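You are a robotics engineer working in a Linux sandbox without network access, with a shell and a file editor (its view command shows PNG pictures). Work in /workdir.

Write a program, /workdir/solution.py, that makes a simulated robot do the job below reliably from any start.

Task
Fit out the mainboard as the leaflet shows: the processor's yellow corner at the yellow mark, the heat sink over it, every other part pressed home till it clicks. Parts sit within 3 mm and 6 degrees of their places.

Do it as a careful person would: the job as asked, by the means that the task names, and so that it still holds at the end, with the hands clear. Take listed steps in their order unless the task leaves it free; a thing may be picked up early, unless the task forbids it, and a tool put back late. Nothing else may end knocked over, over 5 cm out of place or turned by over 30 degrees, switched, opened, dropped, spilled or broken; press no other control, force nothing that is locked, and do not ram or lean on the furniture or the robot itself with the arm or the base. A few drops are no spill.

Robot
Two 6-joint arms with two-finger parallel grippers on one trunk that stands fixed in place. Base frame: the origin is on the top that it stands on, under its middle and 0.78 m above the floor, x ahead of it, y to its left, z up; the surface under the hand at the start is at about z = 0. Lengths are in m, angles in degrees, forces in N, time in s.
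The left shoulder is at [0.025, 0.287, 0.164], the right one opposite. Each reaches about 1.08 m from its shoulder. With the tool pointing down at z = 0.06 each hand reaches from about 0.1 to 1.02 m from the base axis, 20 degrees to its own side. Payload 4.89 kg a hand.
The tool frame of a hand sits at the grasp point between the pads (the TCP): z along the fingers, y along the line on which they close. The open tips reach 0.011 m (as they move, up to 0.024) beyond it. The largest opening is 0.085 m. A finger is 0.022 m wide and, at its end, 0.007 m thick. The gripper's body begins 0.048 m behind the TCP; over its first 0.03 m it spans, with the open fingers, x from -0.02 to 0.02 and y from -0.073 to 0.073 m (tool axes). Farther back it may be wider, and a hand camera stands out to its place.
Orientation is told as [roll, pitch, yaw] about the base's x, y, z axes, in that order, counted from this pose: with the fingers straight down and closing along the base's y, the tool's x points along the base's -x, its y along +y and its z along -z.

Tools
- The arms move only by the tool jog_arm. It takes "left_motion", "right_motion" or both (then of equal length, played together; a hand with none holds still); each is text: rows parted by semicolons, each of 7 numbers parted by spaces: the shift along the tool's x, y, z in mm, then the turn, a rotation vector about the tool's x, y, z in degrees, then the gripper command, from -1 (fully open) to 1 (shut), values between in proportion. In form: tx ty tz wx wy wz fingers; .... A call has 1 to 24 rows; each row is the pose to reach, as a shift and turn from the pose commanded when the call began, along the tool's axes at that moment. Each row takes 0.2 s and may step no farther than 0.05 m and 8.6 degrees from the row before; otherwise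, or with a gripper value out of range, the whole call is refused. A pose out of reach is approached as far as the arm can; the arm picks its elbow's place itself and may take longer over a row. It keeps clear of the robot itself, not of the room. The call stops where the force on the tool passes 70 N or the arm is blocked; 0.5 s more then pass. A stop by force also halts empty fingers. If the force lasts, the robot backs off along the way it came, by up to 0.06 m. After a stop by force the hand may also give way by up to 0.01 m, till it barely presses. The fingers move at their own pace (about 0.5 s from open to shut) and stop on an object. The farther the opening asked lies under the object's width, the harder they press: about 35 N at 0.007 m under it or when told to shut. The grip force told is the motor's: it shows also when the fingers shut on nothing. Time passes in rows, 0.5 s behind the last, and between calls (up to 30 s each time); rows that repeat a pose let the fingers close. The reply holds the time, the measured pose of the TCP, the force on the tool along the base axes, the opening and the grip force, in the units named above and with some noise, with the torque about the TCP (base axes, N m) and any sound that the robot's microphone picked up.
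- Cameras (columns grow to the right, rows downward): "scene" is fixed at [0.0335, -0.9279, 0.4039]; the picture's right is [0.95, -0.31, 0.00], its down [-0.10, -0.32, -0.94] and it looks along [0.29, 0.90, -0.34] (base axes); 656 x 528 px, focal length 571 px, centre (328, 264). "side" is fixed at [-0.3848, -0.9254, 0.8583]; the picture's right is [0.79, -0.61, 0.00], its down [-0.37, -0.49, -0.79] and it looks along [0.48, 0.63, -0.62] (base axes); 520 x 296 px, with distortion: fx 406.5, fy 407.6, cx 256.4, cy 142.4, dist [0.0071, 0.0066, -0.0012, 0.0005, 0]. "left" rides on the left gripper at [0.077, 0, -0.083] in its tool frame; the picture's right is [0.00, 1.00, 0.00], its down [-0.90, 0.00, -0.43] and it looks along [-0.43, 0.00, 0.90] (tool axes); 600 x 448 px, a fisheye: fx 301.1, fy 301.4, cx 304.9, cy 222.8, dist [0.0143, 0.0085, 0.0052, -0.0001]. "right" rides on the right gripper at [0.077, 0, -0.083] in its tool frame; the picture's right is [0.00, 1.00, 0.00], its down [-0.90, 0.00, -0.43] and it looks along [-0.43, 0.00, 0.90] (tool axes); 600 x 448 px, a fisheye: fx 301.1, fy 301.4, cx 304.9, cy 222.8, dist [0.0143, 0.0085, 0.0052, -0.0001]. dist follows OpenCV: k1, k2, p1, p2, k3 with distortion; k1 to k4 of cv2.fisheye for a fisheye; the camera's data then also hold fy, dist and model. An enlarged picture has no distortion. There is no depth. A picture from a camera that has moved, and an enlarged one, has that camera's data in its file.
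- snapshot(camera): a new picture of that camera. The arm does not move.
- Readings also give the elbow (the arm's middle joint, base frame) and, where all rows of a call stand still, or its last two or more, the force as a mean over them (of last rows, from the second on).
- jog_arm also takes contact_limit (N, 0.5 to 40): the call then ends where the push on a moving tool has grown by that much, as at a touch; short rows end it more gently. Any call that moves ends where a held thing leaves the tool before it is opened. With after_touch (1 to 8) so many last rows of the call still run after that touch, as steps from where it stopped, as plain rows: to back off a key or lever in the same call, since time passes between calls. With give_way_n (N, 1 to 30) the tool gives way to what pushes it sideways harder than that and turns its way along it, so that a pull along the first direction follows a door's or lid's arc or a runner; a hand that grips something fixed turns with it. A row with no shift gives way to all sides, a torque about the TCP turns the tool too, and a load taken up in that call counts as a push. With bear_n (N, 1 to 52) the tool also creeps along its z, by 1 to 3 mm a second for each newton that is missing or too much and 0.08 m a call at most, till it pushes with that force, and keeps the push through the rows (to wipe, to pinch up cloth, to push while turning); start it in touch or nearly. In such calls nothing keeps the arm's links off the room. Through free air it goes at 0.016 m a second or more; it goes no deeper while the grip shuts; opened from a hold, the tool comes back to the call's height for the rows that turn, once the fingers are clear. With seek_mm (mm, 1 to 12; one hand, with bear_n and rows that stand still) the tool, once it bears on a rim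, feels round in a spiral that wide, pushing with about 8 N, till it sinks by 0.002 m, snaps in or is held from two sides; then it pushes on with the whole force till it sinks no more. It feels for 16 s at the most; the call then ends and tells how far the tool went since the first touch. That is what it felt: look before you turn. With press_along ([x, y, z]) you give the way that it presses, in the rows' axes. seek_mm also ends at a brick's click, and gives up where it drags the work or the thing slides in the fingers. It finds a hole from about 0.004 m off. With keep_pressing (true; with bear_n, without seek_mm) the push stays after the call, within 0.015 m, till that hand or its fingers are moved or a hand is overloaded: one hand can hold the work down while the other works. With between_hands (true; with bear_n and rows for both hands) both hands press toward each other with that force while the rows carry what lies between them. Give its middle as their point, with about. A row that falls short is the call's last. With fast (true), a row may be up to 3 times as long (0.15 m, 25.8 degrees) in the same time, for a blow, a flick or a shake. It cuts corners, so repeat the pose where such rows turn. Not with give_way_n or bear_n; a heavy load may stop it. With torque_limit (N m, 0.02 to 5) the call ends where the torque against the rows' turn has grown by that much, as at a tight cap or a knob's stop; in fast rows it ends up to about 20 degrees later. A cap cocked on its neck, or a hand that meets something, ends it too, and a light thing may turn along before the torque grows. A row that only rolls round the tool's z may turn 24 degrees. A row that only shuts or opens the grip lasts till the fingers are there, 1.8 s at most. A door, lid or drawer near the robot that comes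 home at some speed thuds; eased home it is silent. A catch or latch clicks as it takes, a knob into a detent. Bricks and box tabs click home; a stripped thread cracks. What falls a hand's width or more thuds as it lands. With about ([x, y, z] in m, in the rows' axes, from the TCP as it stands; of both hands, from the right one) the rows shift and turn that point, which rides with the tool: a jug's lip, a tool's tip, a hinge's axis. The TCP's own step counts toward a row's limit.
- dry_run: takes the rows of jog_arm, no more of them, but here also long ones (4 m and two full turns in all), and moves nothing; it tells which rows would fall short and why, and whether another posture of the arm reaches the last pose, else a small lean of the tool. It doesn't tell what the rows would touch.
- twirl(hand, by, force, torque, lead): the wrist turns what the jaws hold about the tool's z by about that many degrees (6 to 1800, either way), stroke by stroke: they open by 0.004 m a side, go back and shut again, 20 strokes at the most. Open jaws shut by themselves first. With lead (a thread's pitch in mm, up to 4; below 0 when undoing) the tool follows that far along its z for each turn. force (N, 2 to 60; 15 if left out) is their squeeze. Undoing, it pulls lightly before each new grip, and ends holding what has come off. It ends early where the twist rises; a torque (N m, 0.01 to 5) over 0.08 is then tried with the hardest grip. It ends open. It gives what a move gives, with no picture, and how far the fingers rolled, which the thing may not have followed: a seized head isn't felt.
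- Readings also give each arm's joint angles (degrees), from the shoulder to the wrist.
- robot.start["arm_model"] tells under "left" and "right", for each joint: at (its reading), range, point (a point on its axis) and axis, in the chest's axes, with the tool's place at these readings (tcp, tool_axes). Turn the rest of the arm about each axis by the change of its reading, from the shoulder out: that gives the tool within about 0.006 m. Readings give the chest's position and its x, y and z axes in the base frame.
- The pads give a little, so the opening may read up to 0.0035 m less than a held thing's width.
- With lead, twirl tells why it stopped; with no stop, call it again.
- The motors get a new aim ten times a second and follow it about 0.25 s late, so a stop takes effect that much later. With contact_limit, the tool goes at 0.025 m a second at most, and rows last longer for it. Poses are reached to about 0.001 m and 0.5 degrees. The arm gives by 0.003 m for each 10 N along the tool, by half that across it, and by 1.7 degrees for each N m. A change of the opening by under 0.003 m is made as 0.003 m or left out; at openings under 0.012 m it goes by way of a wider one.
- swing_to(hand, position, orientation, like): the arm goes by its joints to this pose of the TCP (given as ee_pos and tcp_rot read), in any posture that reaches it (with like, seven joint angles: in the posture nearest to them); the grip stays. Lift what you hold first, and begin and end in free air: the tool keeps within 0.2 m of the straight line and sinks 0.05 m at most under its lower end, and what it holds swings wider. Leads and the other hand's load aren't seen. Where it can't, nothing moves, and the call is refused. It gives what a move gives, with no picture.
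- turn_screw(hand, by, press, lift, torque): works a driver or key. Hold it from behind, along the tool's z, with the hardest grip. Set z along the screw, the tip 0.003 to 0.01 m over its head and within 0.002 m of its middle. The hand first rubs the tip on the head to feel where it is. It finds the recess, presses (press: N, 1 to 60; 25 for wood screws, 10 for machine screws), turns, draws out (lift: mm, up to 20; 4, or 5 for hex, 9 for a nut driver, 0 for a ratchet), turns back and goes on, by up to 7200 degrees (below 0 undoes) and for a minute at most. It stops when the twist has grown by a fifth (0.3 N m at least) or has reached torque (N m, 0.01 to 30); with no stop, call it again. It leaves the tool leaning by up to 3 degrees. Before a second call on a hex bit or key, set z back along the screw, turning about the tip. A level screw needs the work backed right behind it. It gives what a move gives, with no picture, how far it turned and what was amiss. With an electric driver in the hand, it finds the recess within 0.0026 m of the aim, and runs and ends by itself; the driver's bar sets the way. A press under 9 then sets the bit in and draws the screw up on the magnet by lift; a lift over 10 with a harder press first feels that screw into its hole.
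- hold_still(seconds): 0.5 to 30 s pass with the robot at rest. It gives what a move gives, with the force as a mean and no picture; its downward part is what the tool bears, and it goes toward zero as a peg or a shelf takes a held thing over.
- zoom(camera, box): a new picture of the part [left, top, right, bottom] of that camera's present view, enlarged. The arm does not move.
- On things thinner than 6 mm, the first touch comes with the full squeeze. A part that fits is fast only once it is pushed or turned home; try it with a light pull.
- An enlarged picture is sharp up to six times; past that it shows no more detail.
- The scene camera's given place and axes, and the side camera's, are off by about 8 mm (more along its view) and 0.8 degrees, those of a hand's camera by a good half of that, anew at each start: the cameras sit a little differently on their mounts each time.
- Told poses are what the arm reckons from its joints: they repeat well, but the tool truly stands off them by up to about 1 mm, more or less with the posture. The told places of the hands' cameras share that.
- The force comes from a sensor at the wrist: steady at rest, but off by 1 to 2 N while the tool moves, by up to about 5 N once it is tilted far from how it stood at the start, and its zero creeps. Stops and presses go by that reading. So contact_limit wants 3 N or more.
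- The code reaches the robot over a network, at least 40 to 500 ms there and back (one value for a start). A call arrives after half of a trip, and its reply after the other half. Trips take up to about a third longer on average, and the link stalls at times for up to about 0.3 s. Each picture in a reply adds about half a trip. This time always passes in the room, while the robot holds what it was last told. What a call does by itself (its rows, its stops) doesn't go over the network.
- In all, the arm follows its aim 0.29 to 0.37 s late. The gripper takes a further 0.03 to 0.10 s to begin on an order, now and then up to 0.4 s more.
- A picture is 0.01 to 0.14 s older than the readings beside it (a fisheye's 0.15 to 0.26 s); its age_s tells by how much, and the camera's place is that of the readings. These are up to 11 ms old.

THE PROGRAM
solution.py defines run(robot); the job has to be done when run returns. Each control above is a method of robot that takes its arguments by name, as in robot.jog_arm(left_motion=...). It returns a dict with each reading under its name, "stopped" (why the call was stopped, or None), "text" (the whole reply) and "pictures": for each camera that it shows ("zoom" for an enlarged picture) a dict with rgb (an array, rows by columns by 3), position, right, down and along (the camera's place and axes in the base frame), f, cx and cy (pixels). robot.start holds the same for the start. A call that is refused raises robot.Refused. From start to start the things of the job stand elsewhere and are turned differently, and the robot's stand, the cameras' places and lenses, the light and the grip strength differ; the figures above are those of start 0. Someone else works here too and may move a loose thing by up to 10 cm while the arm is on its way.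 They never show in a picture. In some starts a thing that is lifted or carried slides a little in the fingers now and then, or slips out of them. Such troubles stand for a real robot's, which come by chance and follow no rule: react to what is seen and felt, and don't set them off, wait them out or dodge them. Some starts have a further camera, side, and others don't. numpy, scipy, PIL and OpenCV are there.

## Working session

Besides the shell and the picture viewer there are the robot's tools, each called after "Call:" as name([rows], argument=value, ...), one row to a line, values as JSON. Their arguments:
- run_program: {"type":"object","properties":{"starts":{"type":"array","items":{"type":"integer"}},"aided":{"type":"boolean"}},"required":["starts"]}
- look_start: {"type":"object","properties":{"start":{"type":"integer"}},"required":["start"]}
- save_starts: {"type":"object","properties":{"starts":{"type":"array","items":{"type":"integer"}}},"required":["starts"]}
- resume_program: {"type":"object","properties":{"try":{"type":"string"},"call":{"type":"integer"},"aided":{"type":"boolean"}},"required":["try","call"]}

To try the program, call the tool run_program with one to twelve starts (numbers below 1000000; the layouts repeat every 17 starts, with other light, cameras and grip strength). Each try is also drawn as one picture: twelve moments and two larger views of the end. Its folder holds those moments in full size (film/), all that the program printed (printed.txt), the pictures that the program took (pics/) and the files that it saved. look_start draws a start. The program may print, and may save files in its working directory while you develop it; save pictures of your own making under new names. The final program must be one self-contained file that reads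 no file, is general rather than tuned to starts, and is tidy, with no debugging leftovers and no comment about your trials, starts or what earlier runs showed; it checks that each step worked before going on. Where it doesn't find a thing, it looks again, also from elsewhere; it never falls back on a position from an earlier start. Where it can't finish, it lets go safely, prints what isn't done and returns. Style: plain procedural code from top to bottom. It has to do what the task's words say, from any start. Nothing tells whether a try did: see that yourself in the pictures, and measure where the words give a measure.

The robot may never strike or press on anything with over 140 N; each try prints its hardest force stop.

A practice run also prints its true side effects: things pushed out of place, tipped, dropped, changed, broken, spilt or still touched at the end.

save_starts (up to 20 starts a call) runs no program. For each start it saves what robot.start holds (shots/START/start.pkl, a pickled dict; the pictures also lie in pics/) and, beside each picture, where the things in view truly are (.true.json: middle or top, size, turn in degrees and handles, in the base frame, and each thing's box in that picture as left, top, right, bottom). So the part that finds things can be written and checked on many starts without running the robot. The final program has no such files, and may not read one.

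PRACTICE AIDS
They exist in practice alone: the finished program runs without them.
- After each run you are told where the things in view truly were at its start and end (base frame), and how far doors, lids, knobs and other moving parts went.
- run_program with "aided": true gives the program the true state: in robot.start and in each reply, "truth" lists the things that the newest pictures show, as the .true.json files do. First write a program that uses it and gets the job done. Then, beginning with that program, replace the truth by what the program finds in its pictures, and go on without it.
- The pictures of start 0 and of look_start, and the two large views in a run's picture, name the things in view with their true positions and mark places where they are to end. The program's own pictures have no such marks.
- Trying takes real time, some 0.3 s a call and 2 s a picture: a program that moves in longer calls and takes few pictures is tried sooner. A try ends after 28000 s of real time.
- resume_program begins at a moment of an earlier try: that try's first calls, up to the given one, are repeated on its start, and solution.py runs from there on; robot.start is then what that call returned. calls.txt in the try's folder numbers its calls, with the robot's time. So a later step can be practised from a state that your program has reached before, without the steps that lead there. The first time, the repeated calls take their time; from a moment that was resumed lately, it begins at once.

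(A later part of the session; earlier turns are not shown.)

```bash
cd /workdir; cat src/i_handle.py src/j_job.py; cat dbg.py
```

```text
# ---------------------------------------------------------------- handling one part

clicked = set()  # the names of the parts that have been heard to click home


def widest_opening(tool, width, around, spares=(14, 10, 7, 4.5)):
    """How far the fingers can open round a part without coming nearer to other things than need be."""
    rooms = [gap(carried(tool, finger_solids(width, min(WIDEST, width + spare))), around, 2.5) for spare in spares]
    return min(WIDEST, width + next(spare for spare, room in zip(spares, rooms) if room > rooms[-1] - 0.1))


def back_off(hand, distance=45.0):
    return slide(hand, aim_of(hand) @ shift(z=-distance), 15)


def rise(hand, height):
    return slide(hand, shift(z=height) @ aim_of(hand), 8)


def close_up(hand, name):
    return zoom(hand, ball(middle_of(name), 1.15 * KINDS[things[name]["kind"]]["radius"] + 4))


def take(name, hand, grasp):
    """Picks a part up. Gives what went wrong, or None."""
    tool = things[name]["pose"] @ grasp["pose"]
    opening_asked[hand] = widest_opening(tool, grasp["width"], standing_about([name]))
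    trouble = travel(hand, tool @ shift(z=-45))
    if trouble:
        return trouble
    view = close_up(hand, name)
    pose, score = fit_thing(name, [view], (0.7, 0.7, 0.4, 0.5, 0.5, 1), shift(*middle_of(name)), round_about(things[name]["pose"]))
    DEBUG("pre", name, view, pose, score)
    if score < 0.22 or filled(NAMES[name], pose, [outline_view(view, name)]) < 0.55 - 0.5 * max(0.0, score - 0.4):
        return "not where it was"
    things[name]["pose"] = pose
    tool = pose @ grasp["pose"]
    if slide(hand, tool, 15, contact_limit=7):
        if to_step(inverse(tool) @ tool_of(hand))[2] < -2.5:
            DEBUG("blocked", hand)
            back_off(hand)
            return "something in the way"
        rise(hand, 0.7)
    DEBUG("down", hand)
    set_fingers(hand, 0)
    DEBUG("shut", hand)
    if not -3 < opening_of(hand) - grasp["width"] < 2 or opening_of(hand) < 0.6:
        set_fingers(hand, widest_opening(tool, max(grasp["width"], opening_of(hand)), standing_about([name])))
        back_off(hand)
        return "missed"
    off = to_step(inverse(tool_of(hand)) @ tool)
    held[hand] = name, from_step(off * [1, 0, 1, 0, 1, 0]) @ inverse(grasp["pose"])
    now["grip"] = opening_of(hand)
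    handled.add(name)
    trouble = rise(hand, 25)
    DEBUG("lifted", hand)
    return trouble


def still_holds(hand):
    """Tells whether the part is in the fingers. If it has slipped out, it is taken to lie below them."""
    if held[hand] and opening_of(hand) < max(0.5 * now["grip"], now["grip"] - 8):
        name = held[hand][0]
        things[name]["pose"], held[hand] = tool_of(hand) @ held[hand][1], None
        things[name]["pose"][2, 3] -= middle_of(name)[2] - 12
        DEBUG("lost", hand)
    return held[hand] is not None


def see_in_hand(hand):
    """Brings what is known of the held part's place in the fingers up to date."""
    name, tool = held[hand][0], tool_of(hand)
    pads = tool @ shift(z=15)
    before = things[name]["pose"] = tool @ held[hand][1]
    view = close_up(hand, name)
    starts = [shift(z=-down) @ pads @ shift(aside) @ turn(EY, swing) @ inverse(pads) @ before
              for down, aside in ((0, 0), (3, 0), (6, 0), (0, 2.5), (0, -2.5)) for swing in (0, 7, -7, 16, -16)[:3 if aside else 5]]
    pose, score = fit_thing(name, [view], (0.5, 0.15, 0.7, 0.5, 2, 0.5), pads, starts[1:])
    DEBUG("hand", name, view, pose, score)
    things[name]["pose"] = pose
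    held[hand] = name, inverse(tool) @ pose


def see_fixture(hand, fixture, spot):
    """Brings the fixture's pose up to date, as the hand sees it from where it is. Tells whether it is there."""
    view = zoom(hand, ball(spot, 65))
    pose, score = fit_thing(fixture, [view], (1, 1, 0.4, 0.1, 0.1, 0.3), shift(*spot), round_about(things[fixture]["pose"]))
    DEBUG("seat", fixture, view, pose, score)
    things[fixture].update(dict(pose=pose) if score > 0.25 else dict(doubtful=True))
    return score > 0.25


def press(hand, force, **options):
    """Pushes straight down. The arm would spring outward under the load, so the tool is drawn in meanwhile."""
    inward = unit((apply(MIRROR[hand], SHOULDER) - aim_of(hand)[:3, 3]) * [1, 1, 0]) * (0 if options else 0.05 * force)
    jog(hand, [shift(*share * inward) @ aim_of(hand) for share in (0.2, 0.6, 1, 1, 1)], bear_n=force,
        press_along=[float(n) for n in -tool_of(hand)[2, :3]], **options)
    DEBUG("press", hand)


def press_home(hand):
    """Presses harder each time, till it clicks. Tells whether it did."""
    clicks, start = now["clicks"], aim_of(hand)
    for force in (33, 42, 50):
        press(hand, force)
        if now["clicks"] > clicks:
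            return True
        jog(hand, [shift(*(start - aim_of(hand))[:2, 3]) @ aim_of(hand)])
    return False


def let_go(hand):
    name, tool = held[hand][0], tool_of(hand)
    things[name]["pose"] = tool @ held[hand][1]
    held[hand] = None
    set_fingers(hand, widest_opening(tool, opening_of(hand), standing_about([name]), (10, 7, 4.5)))
    DEBUG("open", hand)
    back_off(hand)


def put(hand, fixture, place, home=False):
    """Sets the held part down at its place on a fixture or on the bench; with home, presses it till it clicks.

    Gives what went wrong, or None.
    """
    name = held[hand][0]
    handling = HANDLING[things[name]["kind"]]
    entry, seat = handling["entry"], things[fixture]["pose"] @ place if fixture else place
    trouble = travel(hand, shift(z=entry + 12) @ seat @ inverse(held[hand][1]))
    if not still_holds(hand) or trouble:
        return trouble or "slipped out"
    see_in_hand(hand)
    if fixture:
        if not see_fixture(hand, fixture, seat[:3, 3]):
            return "its place isn't where it was"
        seat = things[fixture]["pose"] @ place
    tool, clicks = seat @ inverse(held[hand][1]), now["clicks"]
    lowest = shift(z=handling.get("short", 0.7)) @ tool
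    if gap(carried(lowest, finger_solids(now["grip"], now["grip"])), standing_about()) < -1.5:
        return "has slid in the fingers"
    trouble = slide(hand, shift(z=entry + 4) @ tool, 6, contact_limit=7)
    if trouble:
        rise(hand, 10)
        return trouble
    slide(hand, shift(z=-2.5) @ tool, 3, contact_limit=5)
    if not still_holds(hand):
        return "slipped out"
    DEBUG("touch", hand, seat)
    if fixture and (tool_of(hand) - tool)[2, 3] > handling.get("short", 1.0):
        press(hand, 9)
        DEBUG("light", hand, seat)
        if (tool_of(hand) - tool)[2, 3] > max(entry - 1, handling.get("short", 1.0)):
            press(hand, 10, seek_mm=3)
            DEBUG("sought", hand, seat)
    proud = (tool_of(hand) - tool)[2, 3]
    if proud > (max(entry - 1, handling.get("short", 1.0)) if fixture else 5) and now["clicks"] == clicks:
        rise(hand, 15)
        return "doesn't go in"
    if home and now["clicks"] == clicks and "short" not in handling:
        press_home(hand)
        DEBUG("pressed", hand, seat)
    let_go(hand)
    if home and now["clicks"] > clicks:
        clicked.add(name)
    return None


def set_down(hand):
    """Puts the held part on a stand or on the bench, wherever that can be done as it is held."""
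    name = held[hand][0]
    for fixture, places in (free_stands(name), (None, resting_poses(name, steady_attitudes(name)))):
        poses, drawbacks = placed_on(fixture, places), np.zeros(len(places))
        for _ in range(3):
            if not still_holds(hand):
                return
            grasp = dict(pose=inverse(held[hand][1]), width=now["grip"], way=None)
            number = cheapest_reach(hand, grasp, shift(z=0.7) @ poses, lean_costs(poses, grasp, 72, 1.5) + drawbacks,
                                    all_round(hand), joints_of(hand)[5], {})[1]
            if number is not None:
                DEBUG("note", "setting down", fixture, poses[number][:3, 3])
                put(hand, fixture, places[number])
                drawbacks[number] = np.inf
    if still_holds(hand):
        slide(hand, shift(z=-tool_of(hand)[2, 3]) @ aim_of(hand), contact_limit=5)
        let_go(hand)


def carry(name, plan, fixture, places, home=False):
    """Moves a part as planned; if that fails, it is set down elsewhere. Gives what went wrong, or None."""
    hand, grasp, spin, number = plan
    things[name]["pose"] = things[name]["pose"] @ spin
    trouble = take(name, hand, grasp)
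    for _ in range(2):
        if still_holds(hand):
            trouble = put(hand, fixture, places[number], home)
            if trouble: DEBUG("note", "put failed", trouble)
    if still_holds(hand):
        set_down(hand)
    return trouble


def push_in(name):
    """Presses a part that lies in its seat home, with the shut finger tips. Tells whether it clicked."""
    form = KINDS[things[name]["kind"]]
    top = form.get("top", form["middle"][2] + form["size"][2] / 2 - 0.1)
    tips = dict(pose=shift(z=top) @ DOWN @ shift(z=-tip_ahead(0)), width=0, way=None)
    poses = shift(*things[name]["pose"][:3, 3]) @ np.array(SPINS)
    for hand in (now["hand"], OTHER[now["hand"]]):
        number = cheapest_reach(hand, tips, shift(z=1.5) @ poses, np.zeros(len(poses)), all_round(hand, [name]),
                                joints_of(hand)[5], {})[1]
        opening_asked[hand] = 0
        if number is not None and travel(hand, shift(z=12) @ poses[number] @ tips["pose"]) is None:
            clicks = now["clicks"]
            slide(hand, shift(z=-3) @ poses[number] @ tips["pose"], 5, contact_limit=5)
            DEBUG("tips", hand)
            if now["clicks"] == clicks:
                press_home(hand)
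            back_off(hand)
            return now["clicks"] > clicks
    return False


# ---------------------------------------------------------------- keeping track of things

fitted = {}  # by a part's name: its step of the job


def nearer_hand(point):
    return now["hand"] if abs(point[1]) < 130 else "left" if point[1] > 0 else "right"


def find_all(views, names):
    """Looks for these things all over the bench; for those still missing once more, when the rest is known."""
    missing = list(names)
    for _ in range(2):
        missing = [name for name in missing if not find(name, NAMES[name], views, *bench_area())]
    return missing


def look_over_bench():
    """Gets to know the cameras and the bench. Gives the names of the things that weren't found."""
    views = {hand: survey(hand) for hand in HANDS}
    for hand in HANDS:
        set_gains(hand, views[hand])
    both = views["right"] + views["left"]
    find_all(both, ["board", "leaflet"])
    if "board" in things:
        centre = apply(things["board"]["pose"], [-40, 0, 12])
        for hand in HANDS[::-1]:
            if not calibrate(hand, centre, views[hand]):
                calibrate(hand, centre + [-15, 10, 0], views[hand])
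    for view in both:
        view["pose"] = view["tool"] @ mount[view["hand"]]
        DEBUG("save", "sur", view)
    things.clear()
    missing = find_all(both, NAMES)
    return missing and find_all(survey("right", 70) + survey("left", 70), missing)


def level_attitude(name):
    """How the part would lie on the bare bench: on the face that is lowest now."""
    faces = (UPRIGHT, UPSIDE_DOWN, ON_SIDE, inverse(ON_SIDE), ON_END, inverse(ON_END))
    return max(faces, key=lambda attitude: attitude[2, :3] @ things[name]["pose"][2, :3])


def settle(name):
    """Spins a round part's frame till its x points up. A part alone on the bench lies flat on it, unless it is a card."""
    if HANDLING.get(NAMES[name], {}).get("turns") is SPINS:
        things[name]["pose"] = things[name]["pose"] @ turn(EZ, heading(things[name]["pose"][2, :3]))
    pose, middle = things[name]["pose"], middle_of(name)
    corners, up = KINDS[NAMES[name]]["shape"]["corners"], pose[:3, :3] @ level_attitude(name)[2, :3]
    if (NAMES[name] in HANDLING and "card" not in name and up[2] > 0.95 and apply(pose, corners)[:, 2].min() < 3
            and gap(solids_of(name), on_bench([name]), 3) > 2):
        pose = shift(*middle) @ turn(np.cross(up, EZ), angle_between(up, EZ)) @ shift(*-middle) @ pose
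        things[name]["pose"] = shift(z=-apply(pose, corners)[:, 2].min()) @ pose


def look_closely(name):
    """Looks at a thing from two sides, where it is taken to be. Tells whether it is there, or close by."""
    centre, radius = middle_of(name), KINDS[NAMES[name]]["radius"]
    hand = nearer_hand(centre)
    views = look_round(hand, outline_of(name), name) or look_round(OTHER[hand], outline_of(name), name)
    found = bool(views) and find(name, NAMES[name], views, centre - 1.5 * radius - 25, centre + 1.5 * radius + 25)
    DEBUG("close", name, views)
    settle(name)
    return found and np.linalg.norm(middle_of(name) - centre) < 0.4 * radius + 10


def locate(name):
    """Makes sure of where a thing is. If it isn't there, looks round about, then all over the bench."""
    for attempt in range(4):
        if name in things and look_closely(name):
            return True
        DEBUG("note", "searching", name, attempt)
        if name in things and attempt < 2:
            centre = middle_of(name) * [1, 1, 0]
            patch = level_grid(centre - 90, centre + 91, 10, 45).reshape(-1, 3)
            if find(name, NAMES[name], look_round(nearer_hand(centre), patch, name, 3, 230), centre - 200, centre + 200):
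                continue
        things.pop(name, None)
        find_all(survey("right", 35 * attempt) + survey("left", 35 * attempt), [name])
    return False


def seat_offset(name, step):
    """How the part stands off its seat, in the seat's frame, where it is turned as near to it as it may be."""
    kind_name, fixture, place = step
    off = inverse(things[fixture]["pose"] @ place) @ things[name]["pose"]
    if HANDLING[kind_name]["turns"] is SPINS:
        return to_step(frame(off[:3, 3], EX, off[:3, 2]))
    return min((to_step(off @ other) for other in HANDLING[kind_name]["turns"]), key=lambda step: np.linalg.norm(step[3:]))


def in_seat(name, step):
    off = seat_offset(name, step)
    return np.hypot(*off[:2]) < 3 and off[2] < HANDLING[step[0]]["entry"] + 1 and np.linalg.norm(off[3:]) < 12


def see_seated(name, step):
    """Looks at a part that has been set on its seat. Tells whether it is in it."""
    views = look_round(now["hand"], outline_of(name), name)
    seat = things[name]["pose"] @ inverse(from_step(seat_offset(name, step)))
    pose, score = fit_thing(name, views, (1, 1, 1.5, 2, 2, 2), shift(*middle_of(name)), [seat, shift(z=2.5) @ seat])
    DEBUG("seated", name, views, pose, score)
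    things[name]["pose"] = pose
    DEBUG("note", "offset", seat_offset(name, step))
    return score > 0.3 and in_seat(name, step)


# ---------------------------------------------------------------- deciding what to do next


def loose_near(solids, within, but):
    """The names of the loose parts that come this near to some solids, the nearest first."""
    gaps = {name: gap(solids, solids_of(name), within) for name in things
            if NAMES[name] in HANDLING and name not in fitted and name not in but}
    return sorted((name for name in gaps if gaps[name] < within), key=gaps.get)


def on_the_way(name, fixture, seats, moves, shunned):
    """The first of so many moves that take the part to its seat: a plan, the fixture and the places on it."""
    if moves == 1:
        plan = plan_move(name, things[fixture]["pose"] @ seats, 22, shunned)
        return plan and (plan, fixture, seats)
    before = things[name]["pose"]
    stand, places = free_stands(name) if moves == 2 else (None, resting_poses(name, steady_attitudes(name)))
    poses, drawbacks = placed_on(stand, places), np.zeros(len(places))
    for _ in range(4 if moves == 2 else 24):
        plan = plan_move(name, poses, 72, shunned, drawbacks)
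        if plan is None:
            break
        things[name]["pose"] = poses[plan[3]]
        onward = on_the_way(name, fixture, seats, moves - 1, ())
        things[name]["pose"] = before
        if onward:
            return plan, stand, places
        apart = np.abs(poses @ np.array(HANDLING[NAMES[name]]["turns"])[:, None] - poses[plan[3]])
        drawbacks += 2.0 * (apart[..., :3, :3].max(axis=(2, 3)).min(axis=0) < 0.1) + 1.0 * (apart[0, :, :3, 3].max(axis=1) < 30)
    return None


def clear_away(name, spared=()):
    """Moves a part out of the way: to its stand if that can be done, else to a free spot. Tells whether it did."""
    if not locate(name):
        return False
    for other in lying_on(name):
        if other not in spared:
            return clear_away(other, [*spared, name])
    stand, places = free_stands(name)
    plan = None
    if stand and level_attitude(name) is not UPRIGHT:
        plan = plan_move(name, placed_on(stand, places), 72)
    if plan is None:
        stand, places = None, resting_poses(name, steady_attitudes(name))
        plan = plan_move(name, places, 72)
    DEBUG("plan", name, plan, stand, places)
    return plan is not None and carry(name, plan, stand, places) is None and locate(name)


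def lying_on(name):
    return [other for other in loose_near(solids_of(name), 1.0, [name]) if middle_of(other)[2] > middle_of(name)[2] + 2]


def in_the_way(name, fixture, seats):
    """The loose parts that may be what keeps this one from being moved."""
    own = KINDS[NAMES[name]]["solids"]
    stand, places = HANDLING[NAMES[name]].get("stands", (None, []))
    at_stands = [carried(things[stand]["pose"] @ place, own) for place in places if level_attitude(name) is not UPRIGHT]
    return loose_near(np.vstack([solids_of(name), carried(things[fixture]["pose"] @ seats[0], own)] + at_stands), 30, [name])


def finish_seating(name, step):
    """Sees to it that a part that has been set on its seat is right home. Tells whether it is."""
    for pushes in range(3):
        if not (see_seated(name, step) or locate(name) and in_seat(name, step)):
            clicked.discard(name)
            return False
        off = seat_offset(name, step)
        if name in clicked or not HANDLING[step[0]]["clicks"] or pushes == 2:
            return name in clicked or np.hypot(*off[:2]) < 2 and off[2] + np.radians(np.hypot(*off[3:5])) * 10 < 1.3
        if push_in(name):
            clicked.add(name)


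def do_step(step):
    """Brings a part of this step's kind to its seat, by as many moves as it takes. Tells whether it is home."""
    kind_name, fixture, place = step
    seats = place @ np.array(HANDLING[kind_name]["turns"])
    spare = [name for name in NAMES if NAMES[name] == kind_name and name not in fitted]
    shunned = {name: [] for name in spare}
    for _ in range(14):
        name = min(spare, key=lambda name: (name not in things, len(shunned[name]) // 2,
                                            name in things and -things[name]["pose"][2, 2].round()))
        for other in [other for other in FIXTURES if other in things and things[other].pop("doubtful", False)]:
            locate(other)
        if not locate(name):
            spare.remove(name)
            if not spare:
                return False
            continue
        if any(clear_away(other, [name]) for other in lying_on(name)):
            continue
        move = next(filter(None, (on_the_way(name, fixture, seats, moves, shunned[name]) for moves in (1, 2, 3))), None)
        if move is None:
            DEBUG("note", "no move", name)
            shunned[name].append(None)
            if not any(clear_away(other) for other in in_the_way(name, fixture, seats)) and shunned[name].count(None) > 2:
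                return False
            continue
        DEBUG("plan", name, *move)
        trouble = carry(name, *move, home=move[1] == fixture and HANDLING[kind_name]["clicks"])
        if trouble:
            DEBUG("note", "TROUBLE", name, trouble)
            shunned[name].append((move[0][0], move[0][1]["way"] if trouble not in ("fell short", "no way there") else None))
        elif move[1] == fixture and finish_seating(name, step):
            fitted[name] = step
            return True
    return False


def run(robot):
    now.update(robot=robot, reply=robot.start, hand=None)
    missing = look_over_bench()
    DEBUG("note", "missing", missing)
    undone = list(JOB)
    while undone and "board" in things and do_step(undone[0]):
        DEBUG("note", "DONE", undone[0][0])
        undone.pop(0)
    for hand in HANDS:
        opening_asked[hand] = WIDEST
        park(hand, ASIDE)
    print("Not done: " + ", ".join(step[0] for step in undone) if undone else "All parts are fitted.")

# ==== DEV ONLY
import pickle,time,re,os
np.set_printoptions(suppress=True,precision=2,linewidth=200)
def overlay(view,items,scale=1,gain=1.3):
    im=(255*(view['rgb'][:,:,::-1]/255.)**(1/gain)).astype('u1'); im=cv2.resize(im,None,fx=scale,fy=scale,interpolation=cv2.INTER_CUBIC)
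    for it in items:
        shape,pose=it[:2]; col=it[2] if len(it)>2 else (255,0,255)
        for u in project(view,apply(pose,shape['points'][visible_edges(shape,pose,view)])):
            u=(u+.5)*scale-.5; cv2.circle(im,(int(u[0]*16),int(u[1]*16)),12,col,-1,cv2.LINE_AA,4)
    return im
def save(tag,v):
    d={k:x for k,x in v.items() if k not in('edges','tints','rgb')}; d['jpg']=cv2.imencode('.jpg',v['rgb'][:,:,::-1],[1,97])[1]
    d['things']={n:dict(t) for n,t in things.items()}; d['held']=dict(held); d['gains']=dict(gains)
    pickle.dump(d,open(tag+'.pkl','wb'))
def keep(tag,view,items=()):
    save(tag,view); cv2.imwrite(tag+'.jpg',overlay(view,items))
def P(T): return to_step(T)
COUNT=[0]; PLAIN=('mount','fingers','note'); LASTFIND=[None]; SEEN=set()
def log(*a):
    with open('log.txt','a') as f: print(f"[{now['reply']['clock']:.0f}]",*[round(float(x),2) if isinstance(x,float) else x for x in a],file=f)
def short(n): return n.replace(' heat sink','').replace('memory ','').replace('push ','').replace(' ','')
def DEBUG(tag,*a):
    r=now['reply']
    if tag=='save': COUNT[0]+=1; save(f'{COUNT[0]:03d}_{a[0]}',a[1])
    elif tag in PLAIN:
        log(tag,*a)
        if a and isinstance(a[0],str) and a[0] in('DONE','missing'):
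            pickle.dump(dict(things=things,mount=mount,gains=gains,fitted=fitted,now={k:v for k,v in now.items() if k not in('robot','reply')},clock=r['clock'],cpu=time.process_time()),open(f'state{len(fitted):02d}.pk','wb'))
    elif tag=='find':
        LASTFIND[0]=sorted([round(float(t[0]),2) for t in a[1]],reverse=True)[:3]
        if LASTFIND[0][0]<.55: log('find',a[0],LASTFIND[0])
    elif tag=='close':
        name,views=a; COUNT[0]+=1; f=f"{COUNT[0]:03d}_close_{short(name)}"; T=things[name]['pose']
        log(f,len(views),LASTFIND[0],'at',middle_of(name).round(1),'up',T[:3,2],'x',T[:3,0])
        for k,v in enumerate(views): v['name']=name; keep(f+'ab'[k],v,[(KINDS[NAMES[name]]['shape'],T)])
    elif tag=='plan':
        name,plan,fx,places=a
        log('== PLAN',name,*((plan[0],plan[1]['way'],'cost %.2f'%plan[1]['cost'],'to',fx,P(places[plan[3]]).round(0)) if plan else ('NONE',)),'cpu %.0f'%time.process_time())
    elif len(a)==4:
        name,view,pose,score=a; COUNT[0]+=1; f=f"{COUNT[0]:03d}_{tag}_{short(name)}"
        log(f,'moved',P(shift(*-middle_of(name))@pose@inverse(things[name]['pose'])@shift(*middle_of(name))).round(1),'score %.2f'%score)
        for k,v in enumerate(view if isinstance(view,list) else [view]):
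            v['name']=name; v['fitted']=pose; keep(f+'ab'[k],v,[(KINDS[things[name]['kind']]['shape'],pose)])
    else:
        hand=a[0]; heard=[l for l in r['text'].split('\n') if l.startswith('heard')]; st=r.get('stopped') or ''
        st='touch' if 'changed by as much' in st else st[:160]
        log(tag,tool_of(hand)[:3,3].round(1),'F',np.array(r[hand+'_wrist_force']),'w %.1f'%opening_of(hand),*heard,st,P(inverse(a[1])@tool_of(hand)@held[hand][1]).round(1) if len(a)>1 and held[hand] else "")
        if tag in('sought','lost'): log('   TEXT:',' | '.join(l for l in r['text'].split('\n') if not re.match(r'(left_|right_|chest|clock)',l))[:400])
_ra=robot_agrees
def robot_agrees(hand,poses):
    ok=_ra(hand,poses)
    if not ok: log('disagrees',hand,poses[-1][:3,3].round(0),len(poses))
    return ok
_jog=jog
def jog(hand,poses,opening=None,**o):
    st=_jog(hand,poses,opening,**o); t=now['reply']['text']
    if st and ('contact_limit' not in o and 'bear_n' not in o or 'changed by' not in st and 'bear_n' not in o) or ('heard' in t and 'snap' not in t): log('!! jog',hand,st,[l for l in t.split('\n') if l.startswith('heard')],tool_of(hand)[:3,3].round(0),[l[:200] for l in t.split('\n') if 'short' in l])
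    return st
```

```bash
cd /workdir; ls runs | tail -30; cat ed.py; cat sumlog.py; cat lib.py | head -120; cat t10.py; cat mock.py
```

```text
011_start1
012_start0
012_start1
012_start2
012_start3
013_start0
013_start1
013_start10
013_start11
013_start2
013_start3
013_start4
013_start5
013_start6
013_start7
013_start8
013_start9
014_start0
014_start1
014_start2
014_start8
015_start3
016_start0
016_start1
016_start2
016_start3
016_start4
016_start5
016_start6
016_start7
import sys
def sub(f,*pairs):
    p='/workdir/'+(f if '.' in f else 'src/'+f+'.py'); s=open(p).read()
    for a,b in zip(pairs[::2],pairs[1::2]):
        assert s.count(a)==1,(f,s.count(a),a[:70]); s=s.replace(a,b)
    open(p,'w').write(s)
def redef(f,name,new):
    import re
    p='/workdir/'+(f if '.' in f else 'src/'+f+'.py'); s=open(p).read()
    m=re.search(r'^def '+name+r'\(.*?(?=^\S|\Z)(?<=\n)',s[0:],re.S|re.M)
    i=s.index('def '+name+'(',m.start()); j=re.search(r'\n(?=[^\s])|\Z',s[i+4:]).end()+i+4
    tail=s[j:]
    s=s[:i]+new.strip('\n')+('\n\n\n' if tail and new.strip() else '\n' if new.strip() else '')+tail
    open(p,'w').write(s)
import sys,glob,re
run=sys.argv[1]
for d in sorted(glob.glob(f'runs/{run}_start*'),key=lambda d:int(d.split('start')[1])):
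    L=open(d+'/log.txt').read().split('\n')[:-1]; done=sum('DONE' in l for l in L)
    print('##',d[5:],'done',done,L[-1][:8],open(d+'/printed.txt').read().strip().split('\n')[-1][:90] if glob.glob(d+'/printed.txt') else '')
    out=[]
    for i,l in enumerate(L):
        m=re.search(r'_hand_\S+ moved \[(.*?)\]',l)
        big=m and max(abs(float(x)) for x in m.group(1).split())>2
        low=re.search(r'_(pre|hand|seat|seated)_.*score 0\.[0-3]',l)
        if re.search(r'TROUBLE|!!|searching|no move|put failed|setting down|sought|blocked|missing \[.+\]|NONE|INDUCED',l) and 'sank and' not in l and not re.search(r'fell short .. .* ..$',l) or big or low or ' tips ' in l and 'coincell' not in ''.join(L[i-8:i]):
            out.append('    '+re.sub(r'\s+',' ',l.replace('the commanded pose is now the measured one','').replace('note ',''))[:130])
    n=int(sys.argv[2]) if len(sys.argv)>2 else 10
    print('\n'.join(out[:n])+(f'\n    ... {len(out)-n} more' if len(out)>n else ''),end='\n' if out else '')
import glob,os,sys,json
for f in sorted(glob.glob('/workdir/src/*.py')): exec(compile(open(f).read(),f,'exec'))
exec(open('/workdir/dbg.py').read())
def DEBUG(*a):
    if VERB: print(*a)
VERB=True
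def loadv(pat,M=None):
    vs=[]
    for f in sorted(glob.glob(pat)):
        v=pickle.load(open(f,'rb')); v['file']=f
        if 'jpg' in v: v['rgb']=np.ascontiguousarray(cv2.imdecode(v.pop('jpg'),1)[:,:,::-1])
        v['told']=v['tool']@CAMERA
        if M is not None: v['pose']=v['tool']@M[v['hand']]
        vs.append(v)
    return vs
def sheet(ims,cols,out='/workdir/v/t.png',size=None):
    if size: ims=[cv2.resize(i,None,fx=size/max(i.shape),fy=size/max(i.shape),interpolation=cv2.INTER_AREA) for i in ims]
    H=max(i.shape[0] for i in ims); W=max(i.shape[1] for i in ims)
    ims=[np.pad(i,((0,H-i.shape[0]+2),(0,W-i.shape[1]+2),(0,0))) for i in ims]
    while len(ims)%cols: ims.append(np.zeros_like(ims[0]))
    cv2.imwrite(out,np.vstack([np.hstack(ims[i:i+cols]) for i in range(0,len(ims),cols)]))
def fit_params(gen,par,views,reaches=(2,1.5,1,.7,.5,.4),spacing=0.7,pervw=0.0):
    """gen(**par)-> list of pieces in the base frame"""
    names=list(par); x=np.array([par[k] for k in names],float); x0=x.copy(); I=np.eye(4)
    for reach in reaches:
        sh=make_shape(gen(**dict(zip(names,x))),spacing); seen=[]
        for k,v in enumerate(views):
            ch=visible_edges(sh,I,v)
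            if len(ch)>3: seen.append((ch,*match_edges(sh,I,v,ch,reach),np.tile(v['pose'][:3,3],(len(ch),1))))
        ch,N,cl,E=(np.concatenate(c) for c in zip(*seen))
        def res(x):
            V=np.vstack(gen(**dict(zip(names,x)))); e=sh['ends'][ch]; P=V[e[:,0]]+sh['share'][ch]*(V[e[:,1]]-V[e[:,0]])
            return np.r_[np.sum(N*(P-E),1)*np.sqrt(cl),(x-x0)*0.03]
        x=least_squares(res,x,loss='cauchy',f_scale=0.25*reach,max_nfev=8,bounds=(x0-50,x0+50)).x
    r=res(x)[:len(ch)]
    print({k:round(float(v),2) for k,v in zip(names,x)},'score %.2f'%np.mean(cl*np.exp(-(r/.35)**2)))
    return make_shape(gen(**dict(zip(names,x))),1.0)
def placed(pieces,x,y,z=0,yaw=0,T=None):
    M=shift(x,y,z)@turn(EZ,yaw)@(np.eye(4) if T is None else T); return [apply(M,p) for p in pieces]
def load_survey(s,run="013"):
    M=pickle.load(open(f'runs/{run}_start{s}/mount.pk','rb'))
    vs=loadv(f'runs/{run}_start{s}/sur_*.pkl',M)
    for v in vs: v['covers']=np.vstack([v['arms'],carried(v['tool'],finger_solids(v['opening'],v['opening']))])
    return vs
def mosaic(vs,low,high,z,pitch,how='median'):
    g=level_grid(low,high,z,pitch); out=[]
    for v in vs:
        px=project(v,g); ok=in_picture(v,px); ok&=sample(cmask(v),px/6)<.01
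        im=sample(v['rgb'],px).astype('f4'); im[~ok]=np.nan; out.append(im)
    return np.nan_to_num(np.nanmedian(out,axis=0)).astype('u1')
def cmask(v):
    px=level_grid((0,0),(600,600),0,6)[...,:2].reshape(-1,2); eye=v['pose'][:3,3]; r=rays(v,px); r=r*(eye[2]/np.maximum(-r[:,2:],.2))
    return behind(v['covers'],eye+r,eye).reshape(100,100).astype('f4')
def truth(s):
    out=[]
    for f in glob.glob(f'/workdir/shots/{s%17}/pics/*.true.json'):
        for t in json.load(open(f))['things']:
            if not any(t['name']==u['name'] and np.linalg.norm(np.subtract(t['centre'],u['centre']))<.004 for u in out): out.append(t)
    return out
def whynot(name):
    T=things[name]['pose']; k=things[name]['kind']; turns=np.array(HANDLING[k]['turns'])
    if HANDLING[k]['turns'] is SPINS: turns=turn(EZ,heading(T[2,:3]))@turns
    print(name,middle_of(name).round(0),'up',T[2,:3],'z',T[:3,2],'lowest %.1f'%apply(T,KINDS[k]['shape']['corners'])[:,2].min(),{n:round(float(g),1) for n in things if n!=name and (g:=gap(solids_of(name),solids_of(n),25))<25})
    for h in HANDS:
        ar=all_round(h,[name]); best=[]; known={}
        for g in HANDLING[k]['grasps']:
            if gap(carried(g["pose"], finger_solids(g["width"] + 2, g["width"] + 6)), KINDS[k]['solids'], 1) < 0.9: continue
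            for n,t in enumerate(turns):
                if lean_costs((T@t)[None],g,62,0)[0]<9 and abs((T@t@g['pose'])[2,1])<.5:
                    tool=T@t@g['pose']; key=(n,g['way'])
                    if key not in known: known[key]=min(arm_room(h,p,ar) for p in (tool,tool@shift(z=-45)))
                    best.append((min(known[key]/3,gap(carried(tool,finger_solids(g['width'],g['width']+4)),ar,4)-.5),round(known[key]),g['way'],n))
        best.sort(key=lambda b:-b[0]); print('   ',h,[(round(float(b[0]),1),*b[1:]) for b in best[:3]],'ways ok',sorted({b[2][1] for b in best if b[0]>0}))
import time,pickle,sys,glob
for f in sorted(glob.glob('/workdir/src/*.py')): exec(compile(open(f).read(),f,'exec'))
exec(open('mock.py').read()); np.set_printoptions(suppress=True,precision=2,linewidth=200)
s=int(sys.argv[1]); OUT=[]; G=[None]
def short(n): return n.replace(' heat sink','').replace('memory ','').replace('push ','').replace(' ','')
def DEBUG(tag,*a):
    if tag=='plan':
        name,plan,fx,places=a; OUT.append(f"{short(name)}>{fx and fx[:4]}"+(f"({plan[0][0]}{plan[1]['way'][1]})" if plan else '(NONE)')); G[0]=plan and plan[1]
    elif tag=='note' and a[0] in('TROUBLE','no move','putting back'): OUT.append('!!'+str(a))
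def zoom(hand,points): now['robot'].pics+=1; return {}
def fit_thing(name,*a,**k): return things[name]['pose'],1.0
def see_in_hand(hand): things[held[hand][0]]['pose']=tool_of(hand)@held[hand][1]
def find(*a): return True
def filled(*a): return 1
def outline_view(*a): return 0
def press(hand,*a,**k): now['clicks']+=1
def look_over_bench(): things.update(pickle.load(open(f'runs/013_start{s}/things.pk','rb'))); now['hand']='right'; return []
_o=opening_of
def opening_of(hand): return max(_o(hand),G[0]['width'] if G[0] and opening_asked[hand]==0 else 0)
_s=slide
def slide(hand,goal,stride=20,**o): return _s(hand,shift(z=2.5)@goal if stride==3 else goal,stride,**o)
_l=look_round
def look_round(hand,points,name=None,count=2,*a):
    v=_l(hand,points,name,count,*a)
    if len(v)<count: OUT.append(f'[{len(v)} views {name} {hand}]')
    return v
_r=route
def route(hand,goal):
    r=_r(hand,goal)
    if r is None and held[hand] and len(sys.argv)>2:
        ar=np.vstack([standing_about(),arm_solids(OTHER[hand])]); st=aim_of(hand)
        print('NOROUTE',hand,st[:3,3],joints_for(hand,st).round(0),'->',goal[:3,3],why(hand,goal,ar)); pickle.dump((things,held,now['reply'],commanded,opening_asked,goal,hand),open('noroute.pk','wb')); sys.exit()
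    return r
m=Mock(pickle.load(open(f'shots/{s}/start.pkl','rb'))); t0=time.time(); run(m); print(s,'calls',m.calls,'pics',m.pics,'clock %.0f cpu %.0f'%(m.r['clock'],time.time()-t0),' '.join(o for o in OUT if '>boar' not in o and '>roun' not in o))
# kinematic stand-in for the robot (dev only)
class Mock:
    def __init__(s,start):
        s.start=start; s.r=dict(start); s.r['stopped']=None; s.r['text']=''; s.rows=0; s.calls=0; s.pics=0
    class Refused(Exception): pass
    def dry_run(s,**kw): return dict(text='')
    def jog_arm(s,**kw):
        s.calls+=1; r=dict(s.r)
        for h in HANDS:
            if h+'_motion' in kw:
                rows=[np.array(x.split(),float) for x in kw[h+'_motion'].split(';')]; prev=np.zeros(7)
                for x in rows:
                    d=to_step(inverse(from_step(prev[:6]))@from_step(x[:6])); assert np.linalg.norm(d[:3])<=50 and np.linalg.norm(d[3:])<=8.6,d; prev=x
                s.rows+=len(rows); T=tool_of(h)@from_step(rows[-1][:6]); r['clock']+=.2*len(rows)+.8
                r[h+'_ee_pos']=T[:3,3]/1000; r[h+'_tcp_rot']=Rotation.from_matrix((T@DOWN)[:3,:3]).as_euler('xyz',degrees=True)
                q=joints_for(h,T)
                if q is not None: r[h+'_joint angles']=np.insert(q,2,0)
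                r[h+'_width']=.085*(1-rows[-1][6])/2
        s.r=r; return r
def why(hand,tool,around):
    q=joints_for(hand,tool)
    if q is None: return 'IK'
    links, body = arm_at(hand, q)[1], carried(tool, HAND_BODY)
    return q.round(0),np.round([gap(body, around) - 5, gap(links[2:], around) - 12, gap(body, links[3:5]) - 5,gap(np.vstack([body, links[4:]]), links[:2]) - 10],1)
```

```bash
cd /workdir; d=$(ls -d runs/016_start2); ls $d | head -20; grep -n "disagrees" $d/log.txt | head -20; grep -c disagrees runs/016_start*/log.txt; grep -n "dry_run" $d/calls.txt | head -3 | cut -c1-600
```

```text
001_cal_left01.pkl
002_cal_left02.pkl
003_cal_left03.pkl
004_cal_left04.pkl
005_cal_left05.pkl
006_cal_left06.pkl
007_cal_left07.pkl
008_cal_left08.pkl
009_cal_left09.pkl
010_cal_left10.pkl
011_cal_left11.pkl
012_cal_right01.pkl
013_cal_right02.pkl
014_cal_right03.pkl
015_cal_right04.pkl
016_cal_right05.pkl
017_cal_right06.pkl
018_cal_right07.pkl
019_cal_right08.pkl
020_cal_right09.pkl
35:[320] disagrees right [ 37. -98. 210.] 8
36:[320] disagrees right [ 37. -98. 210.] 8
37:[320] disagrees right [ 37. -98. 210.] 9
38:[320] disagrees right [ 37. -98. 210.] 9
39:[320] disagrees right [ 37. -98. 210.] 12
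40:[320] disagrees right [ 37. -98. 210.] 12
41:[320] disagrees right [ 37. -98. 210.] 16
42:[320] disagrees right [ 37. -98. 210.] 16
43:[320] disagrees right [ 37. -98. 210.] 29
44:[320] disagrees right [ 37. -98. 210.] 29
45:[320] disagrees right [ 37. -98. 210.] 30
46:[320] disagrees right [ 37. -98. 210.] 30
47:[320] disagrees right [ 37. -98. 210.] 32
48:[320] disagrees right [ 37. -98. 210.] 32
49:[320] disagrees right [ 37. -98. 210.] 35
50:[320] disagrees right [ 37. -98. 210.] 35
51:[320] disagrees right [-25. -46. 361.] 7
52:[320] disagrees right [-25. -46. 361.] 7
53:[320] disagrees right [-25. -46. 361.] 7
54:[320] disagrees right [-25. -46. 361.] 7
runs/016_start0/log.txt:948
runs/016_start1/log.txt:614
runs/016_start2/log.txt:677
runs/016_start3/log.txt:0
runs/016_start4/log.txt:623
runs/016_start5/log.txt:326
runs/016_start6/log.txt:0
runs/016_start7/log.txt:1665
1:1 0.2 s dry_run
3:3 3.8 s dry_run
6:6 7.1 s dry_run
```

```bash
cd /workdir; for s in 0 1 2 4 5 7; do echo "## $s"; grep "disagrees" runs/016_start$s/log.txt | awk '{$NF=""; print}' | sed 's/  */ /g' | uniq -c | awk '{print}' | head -14; done; sed -n 20,36p runs/016_start2/log.txt; grep -v disagrees runs/016_start2/log.txt | tail -12
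```

```text
## 0
      2 [240] disagrees left [390. 226. 361.] 
      2 [240] disagrees left [197. 62. 361.] 
     18 [240] disagrees left [ 369. -265. 76.] 
      2 [251] disagrees left [390. 226. 361.] 
      2 [251] disagrees left [197. 62. 361.] 
     18 [251] disagrees left [ 369. -265. 76.] 
      2 [374] disagrees left [ 185. -254. 79.] 
      2 [374] disagrees left [390. 226. 361.] 
      2 [374] disagrees left [ 69. 37. 361.] 
     28 [374] disagrees left [ 185. -254. 79.] 
      7 [374] disagrees right [ 213. -254. 84.] 
      2 [374] disagrees right [ 390. -226. 361.] 
      2 [374] disagrees right [ 399. -241. 361.] 
     14 [374] disagrees right [ 213. -254. 84.] 
## 1
     17 [423] disagrees left [ 149. -237. 76.] 
      2 [423] disagrees left [ 52. 37. 361.] 
     28 [423] disagrees left [ 149. -237. 76.] 
      7 [423] disagrees right [ 175. -228. 82.] 
      2 [423] disagrees right [ 390. -226. 361.] 
      2 [423] disagrees right [ 344. -163. 361.] 
     14 [423] disagrees right [ 175. -228. 82.] 
      2 [423] disagrees right [ 277. -104. 361.] 
      7 [423] disagrees right [ 175. -228. 82.] 
      2 [423] disagrees right [ 390. -226. 361.] 
      2 [423] disagrees right [ 344. -163. 361.] 
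     14 [423] disagrees right [ 175. -228. 82.] 
      2 [423] disagrees right [ 277. -104. 361.] 
     17 [478] disagrees left [ 149. -238. 76.] 
## 2
     16 [320] disagrees right [ 37. -98. 210.] 
      8 [320] disagrees right [-25. -46. 361.] 
     16 [320] disagrees right [ 37. -98. 210.] 
     16 [334] disagrees right [ 37. -98. 210.] 
      8 [334] disagrees right [-25. -46. 361.] 
     16 [334] disagrees right [ 37. -98. 210.] 
      5 [369] disagrees left [ 133. -207. 79.] 
      2 [369] disagrees left [390. 226. 361.] 
      2 [369] disagrees left [ 50. 37. 361.] 
     14 [369] disagrees left [ 133. -207. 79.] 
      2 [369] disagrees left [277. 104. 361.] 
      7 [369] disagrees right [ 161. -207. 84.] 
      2 [369] disagrees right [ 390. -226. 361.] 
      2 [369] disagrees right [ 349. -168. 361.] 
## 4
     12 [353] disagrees left [184. 144. 70.] 
     14 [353] disagrees left [390. 226. 361.] 
     14 [353] disagrees left [139. 45. 361.] 
     44 [353] disagrees left [184. 144. 70.] 
     14 [353] disagrees left [390. 226. 361.] 
     14 [353] disagrees left [139. 45. 361.] 
     32 [353] disagrees left [184. 144. 70.] 
     20 [431] disagrees left [ 107. -109. 70.] 
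      2 [431] disagrees left [-67. 59. 361.] 
     21 [431] disagrees left [ 107. -109. 70.] 
     23 [446] disagrees left [ 107. -109. 70.] 
      2 [446] disagrees left [-67. 59. 361.] 
     23 [446] disagrees left [ 107. -109. 70.] 
     32 [649] disagrees right [185. 136. 70.] 
## 5
      6 [317] disagrees left [ 324. -340. 87.] 
     12 [392] disagrees right [ 338. -450. 68.] 
     14 [392] disagrees right [ 390. -226. 361.] 
     14 [392] disagrees right [ 371. -644. 361.] 
     32 [392] disagrees right [ 338. -450. 68.] 
     12 [436] disagrees right [ 338. -450. 68.] 
     14 [436] disagrees right [ 390. -226. 361.] 
     14 [436] disagrees right [ 371. -644. 361.] 
     32 [436] disagrees right [ 338. -450. 68.] 
     12 [476] disagrees right [ 338. -450. 68.] 
     14 [476] disagrees right [ 390. -226. 361.] 
     14 [476] disagrees right [ 371. -644. 361.] 
     16 [476] disagrees right [ 338. -450. 68.] 
     14 [476] disagrees right [ 277. -104. 361.] 
## 7
     12 [434] disagrees left [ 161. -155. 79.] 
      4 [434] disagrees left [ 78. 37. 361.] 
      6 [434] disagrees left [ 161. -155. 79.] 
      4 [434] disagrees left [277. 104. 361.] 
     28 [455] disagrees left [ 161. -155. 79.] 
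      4 [455] disagrees left [ 78. 37. 361.] 
     14 [455] disagrees left [ 161. -155. 79.] 
      4 [455] disagrees left [277. 104. 361.] 
      7 [455] disagrees right [ 187. -165. 84.] 
      2 [455] disagrees right [ 390. -226. 361.] 
      2 [455] disagrees right [ 344. -163. 361.] 
     14 [455] disagrees right [ 187. -165. 84.] 
      2 [455] disagrees right [ 277. -104. 361.] 
      7 [500] disagrees right [ 187. -165. 84.] 
[238] open [395.5   0.7  39.8] F [0.2 0.  0.2] w 47.3  
[245] 049_seated_processor moved [-0.1 -0.2  0.4 -0.2  0.6 -0. ] score 0.81
[245] note offset [ 0.21 -0.09  0.4   0.05  0.63  0.04]
[245] note DONE processor
[251] 050_close_regulator1 2 [1.17, 1.17, 1.02] at [ 340.8 -175.7   11.6] up [-0.91 -0.41  0.08] x [ 0.01 -0.21 -0.98]
[251] == PLAN regulator heat sink 1 left (1, 45, 0) cost 2.14 to None [ 185. -180.    0.    0.    0.   45.] cpu 98
[277] 051_pre_regulator1 moved [ 0.2  0.   0.2 -0.   0.   0.1] score 0.86
[280] down [ 326.9 -177.9   32.7] F [-1.2 -0.2  0.5] w 52.5  
[282] shut [ 326.7 -177.9   32.9] F [-1.8 -0.1  0.8] w 42.0  
[284] lifted [ 326.7 -177.7   57.4] F [-1.7  0.2  0.1] w 42.0  
[288] 052_hand_regulator1 moved [ 0.3  0.2  0.  -0.2  0.2  0.1] score 0.84
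[292] touch [ 199.1 -166.    27.5] F [ 5.6  0.8 -0.6] w 42.0 touch [ 0.1 -0.  -0.1  0.   0.1 -0.1]
[293] open [ 199.1 -165.9   27.5] F [ 5.3  1.3 -1.4] w 52.2  
[313] 053_close_regulator1 2 [1.3, 1.15, 0.88] at [ 154.  -196.4   12. ] up [0. 0. 1.] x [-0.66 -0.75  0.  ]
[313] note searching regulator heat sink 1 0
[320] disagrees right [ 37. -98. 210.] 8
[320] disagrees right [ 37. -98. 210.] 8
[1077] 108_hand_beeper moved [ 0.1  0.1  0.2  0.1 -0.1  0. ] score 0.64
[1081] touch [183.3 -31.7  28.1] F [ 0.3 -0.4  0.2] w 13.6 touch [-0.2 -0.1 -0.1  0.1  0.2 -0.2]
[1082] open [183.3 -31.7  28. ] F [ 0.1 -0.8 -0.3] w 23.4  
[1088] 109_close_beeper 2 [1.22, 1.22, 1.1] at [185.1 -29.6   7. ] up [-0.71 -0.71 -0.  ] x [ 0.  0. -1.]
[1088] == PLAN beeper right (1, -90, 1) cost 2.00 to None [ 187.  -28.    7.  101.   42. -101.] cpu 296
[1094] 110_pre_beeper moved [-0.1 -0.1 -0.   0.  -0.   0.1] score 0.84
[1097] down [183.2 -31.7  28.2] F [ 0.1 -0.8 -0.2] w 27.6  
[1098] shut [183.1 -31.8  28.4] F [ 0.1 -0.4 -0.5] w 13.6  
[1100] lifted [183.2 -31.6  53. ] F [ 0.3 -0.3 -0.9] w 13.6  
[1101] 111_hand_beeper moved [ 0.  -0.   0.2  0.1 -0.1  0. ] score 0.65
[1105] touch [183.3 -31.9  28. ] F [ 0.1 -0.7  0.2] w 13.6 touch [ 0.3  0.2 -0.3 -0.1  0.2  0.2]
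[1106] open [183.3 -31.9  28. ] F [ 0.1 -0.5 -0.2] w 23.4  
```

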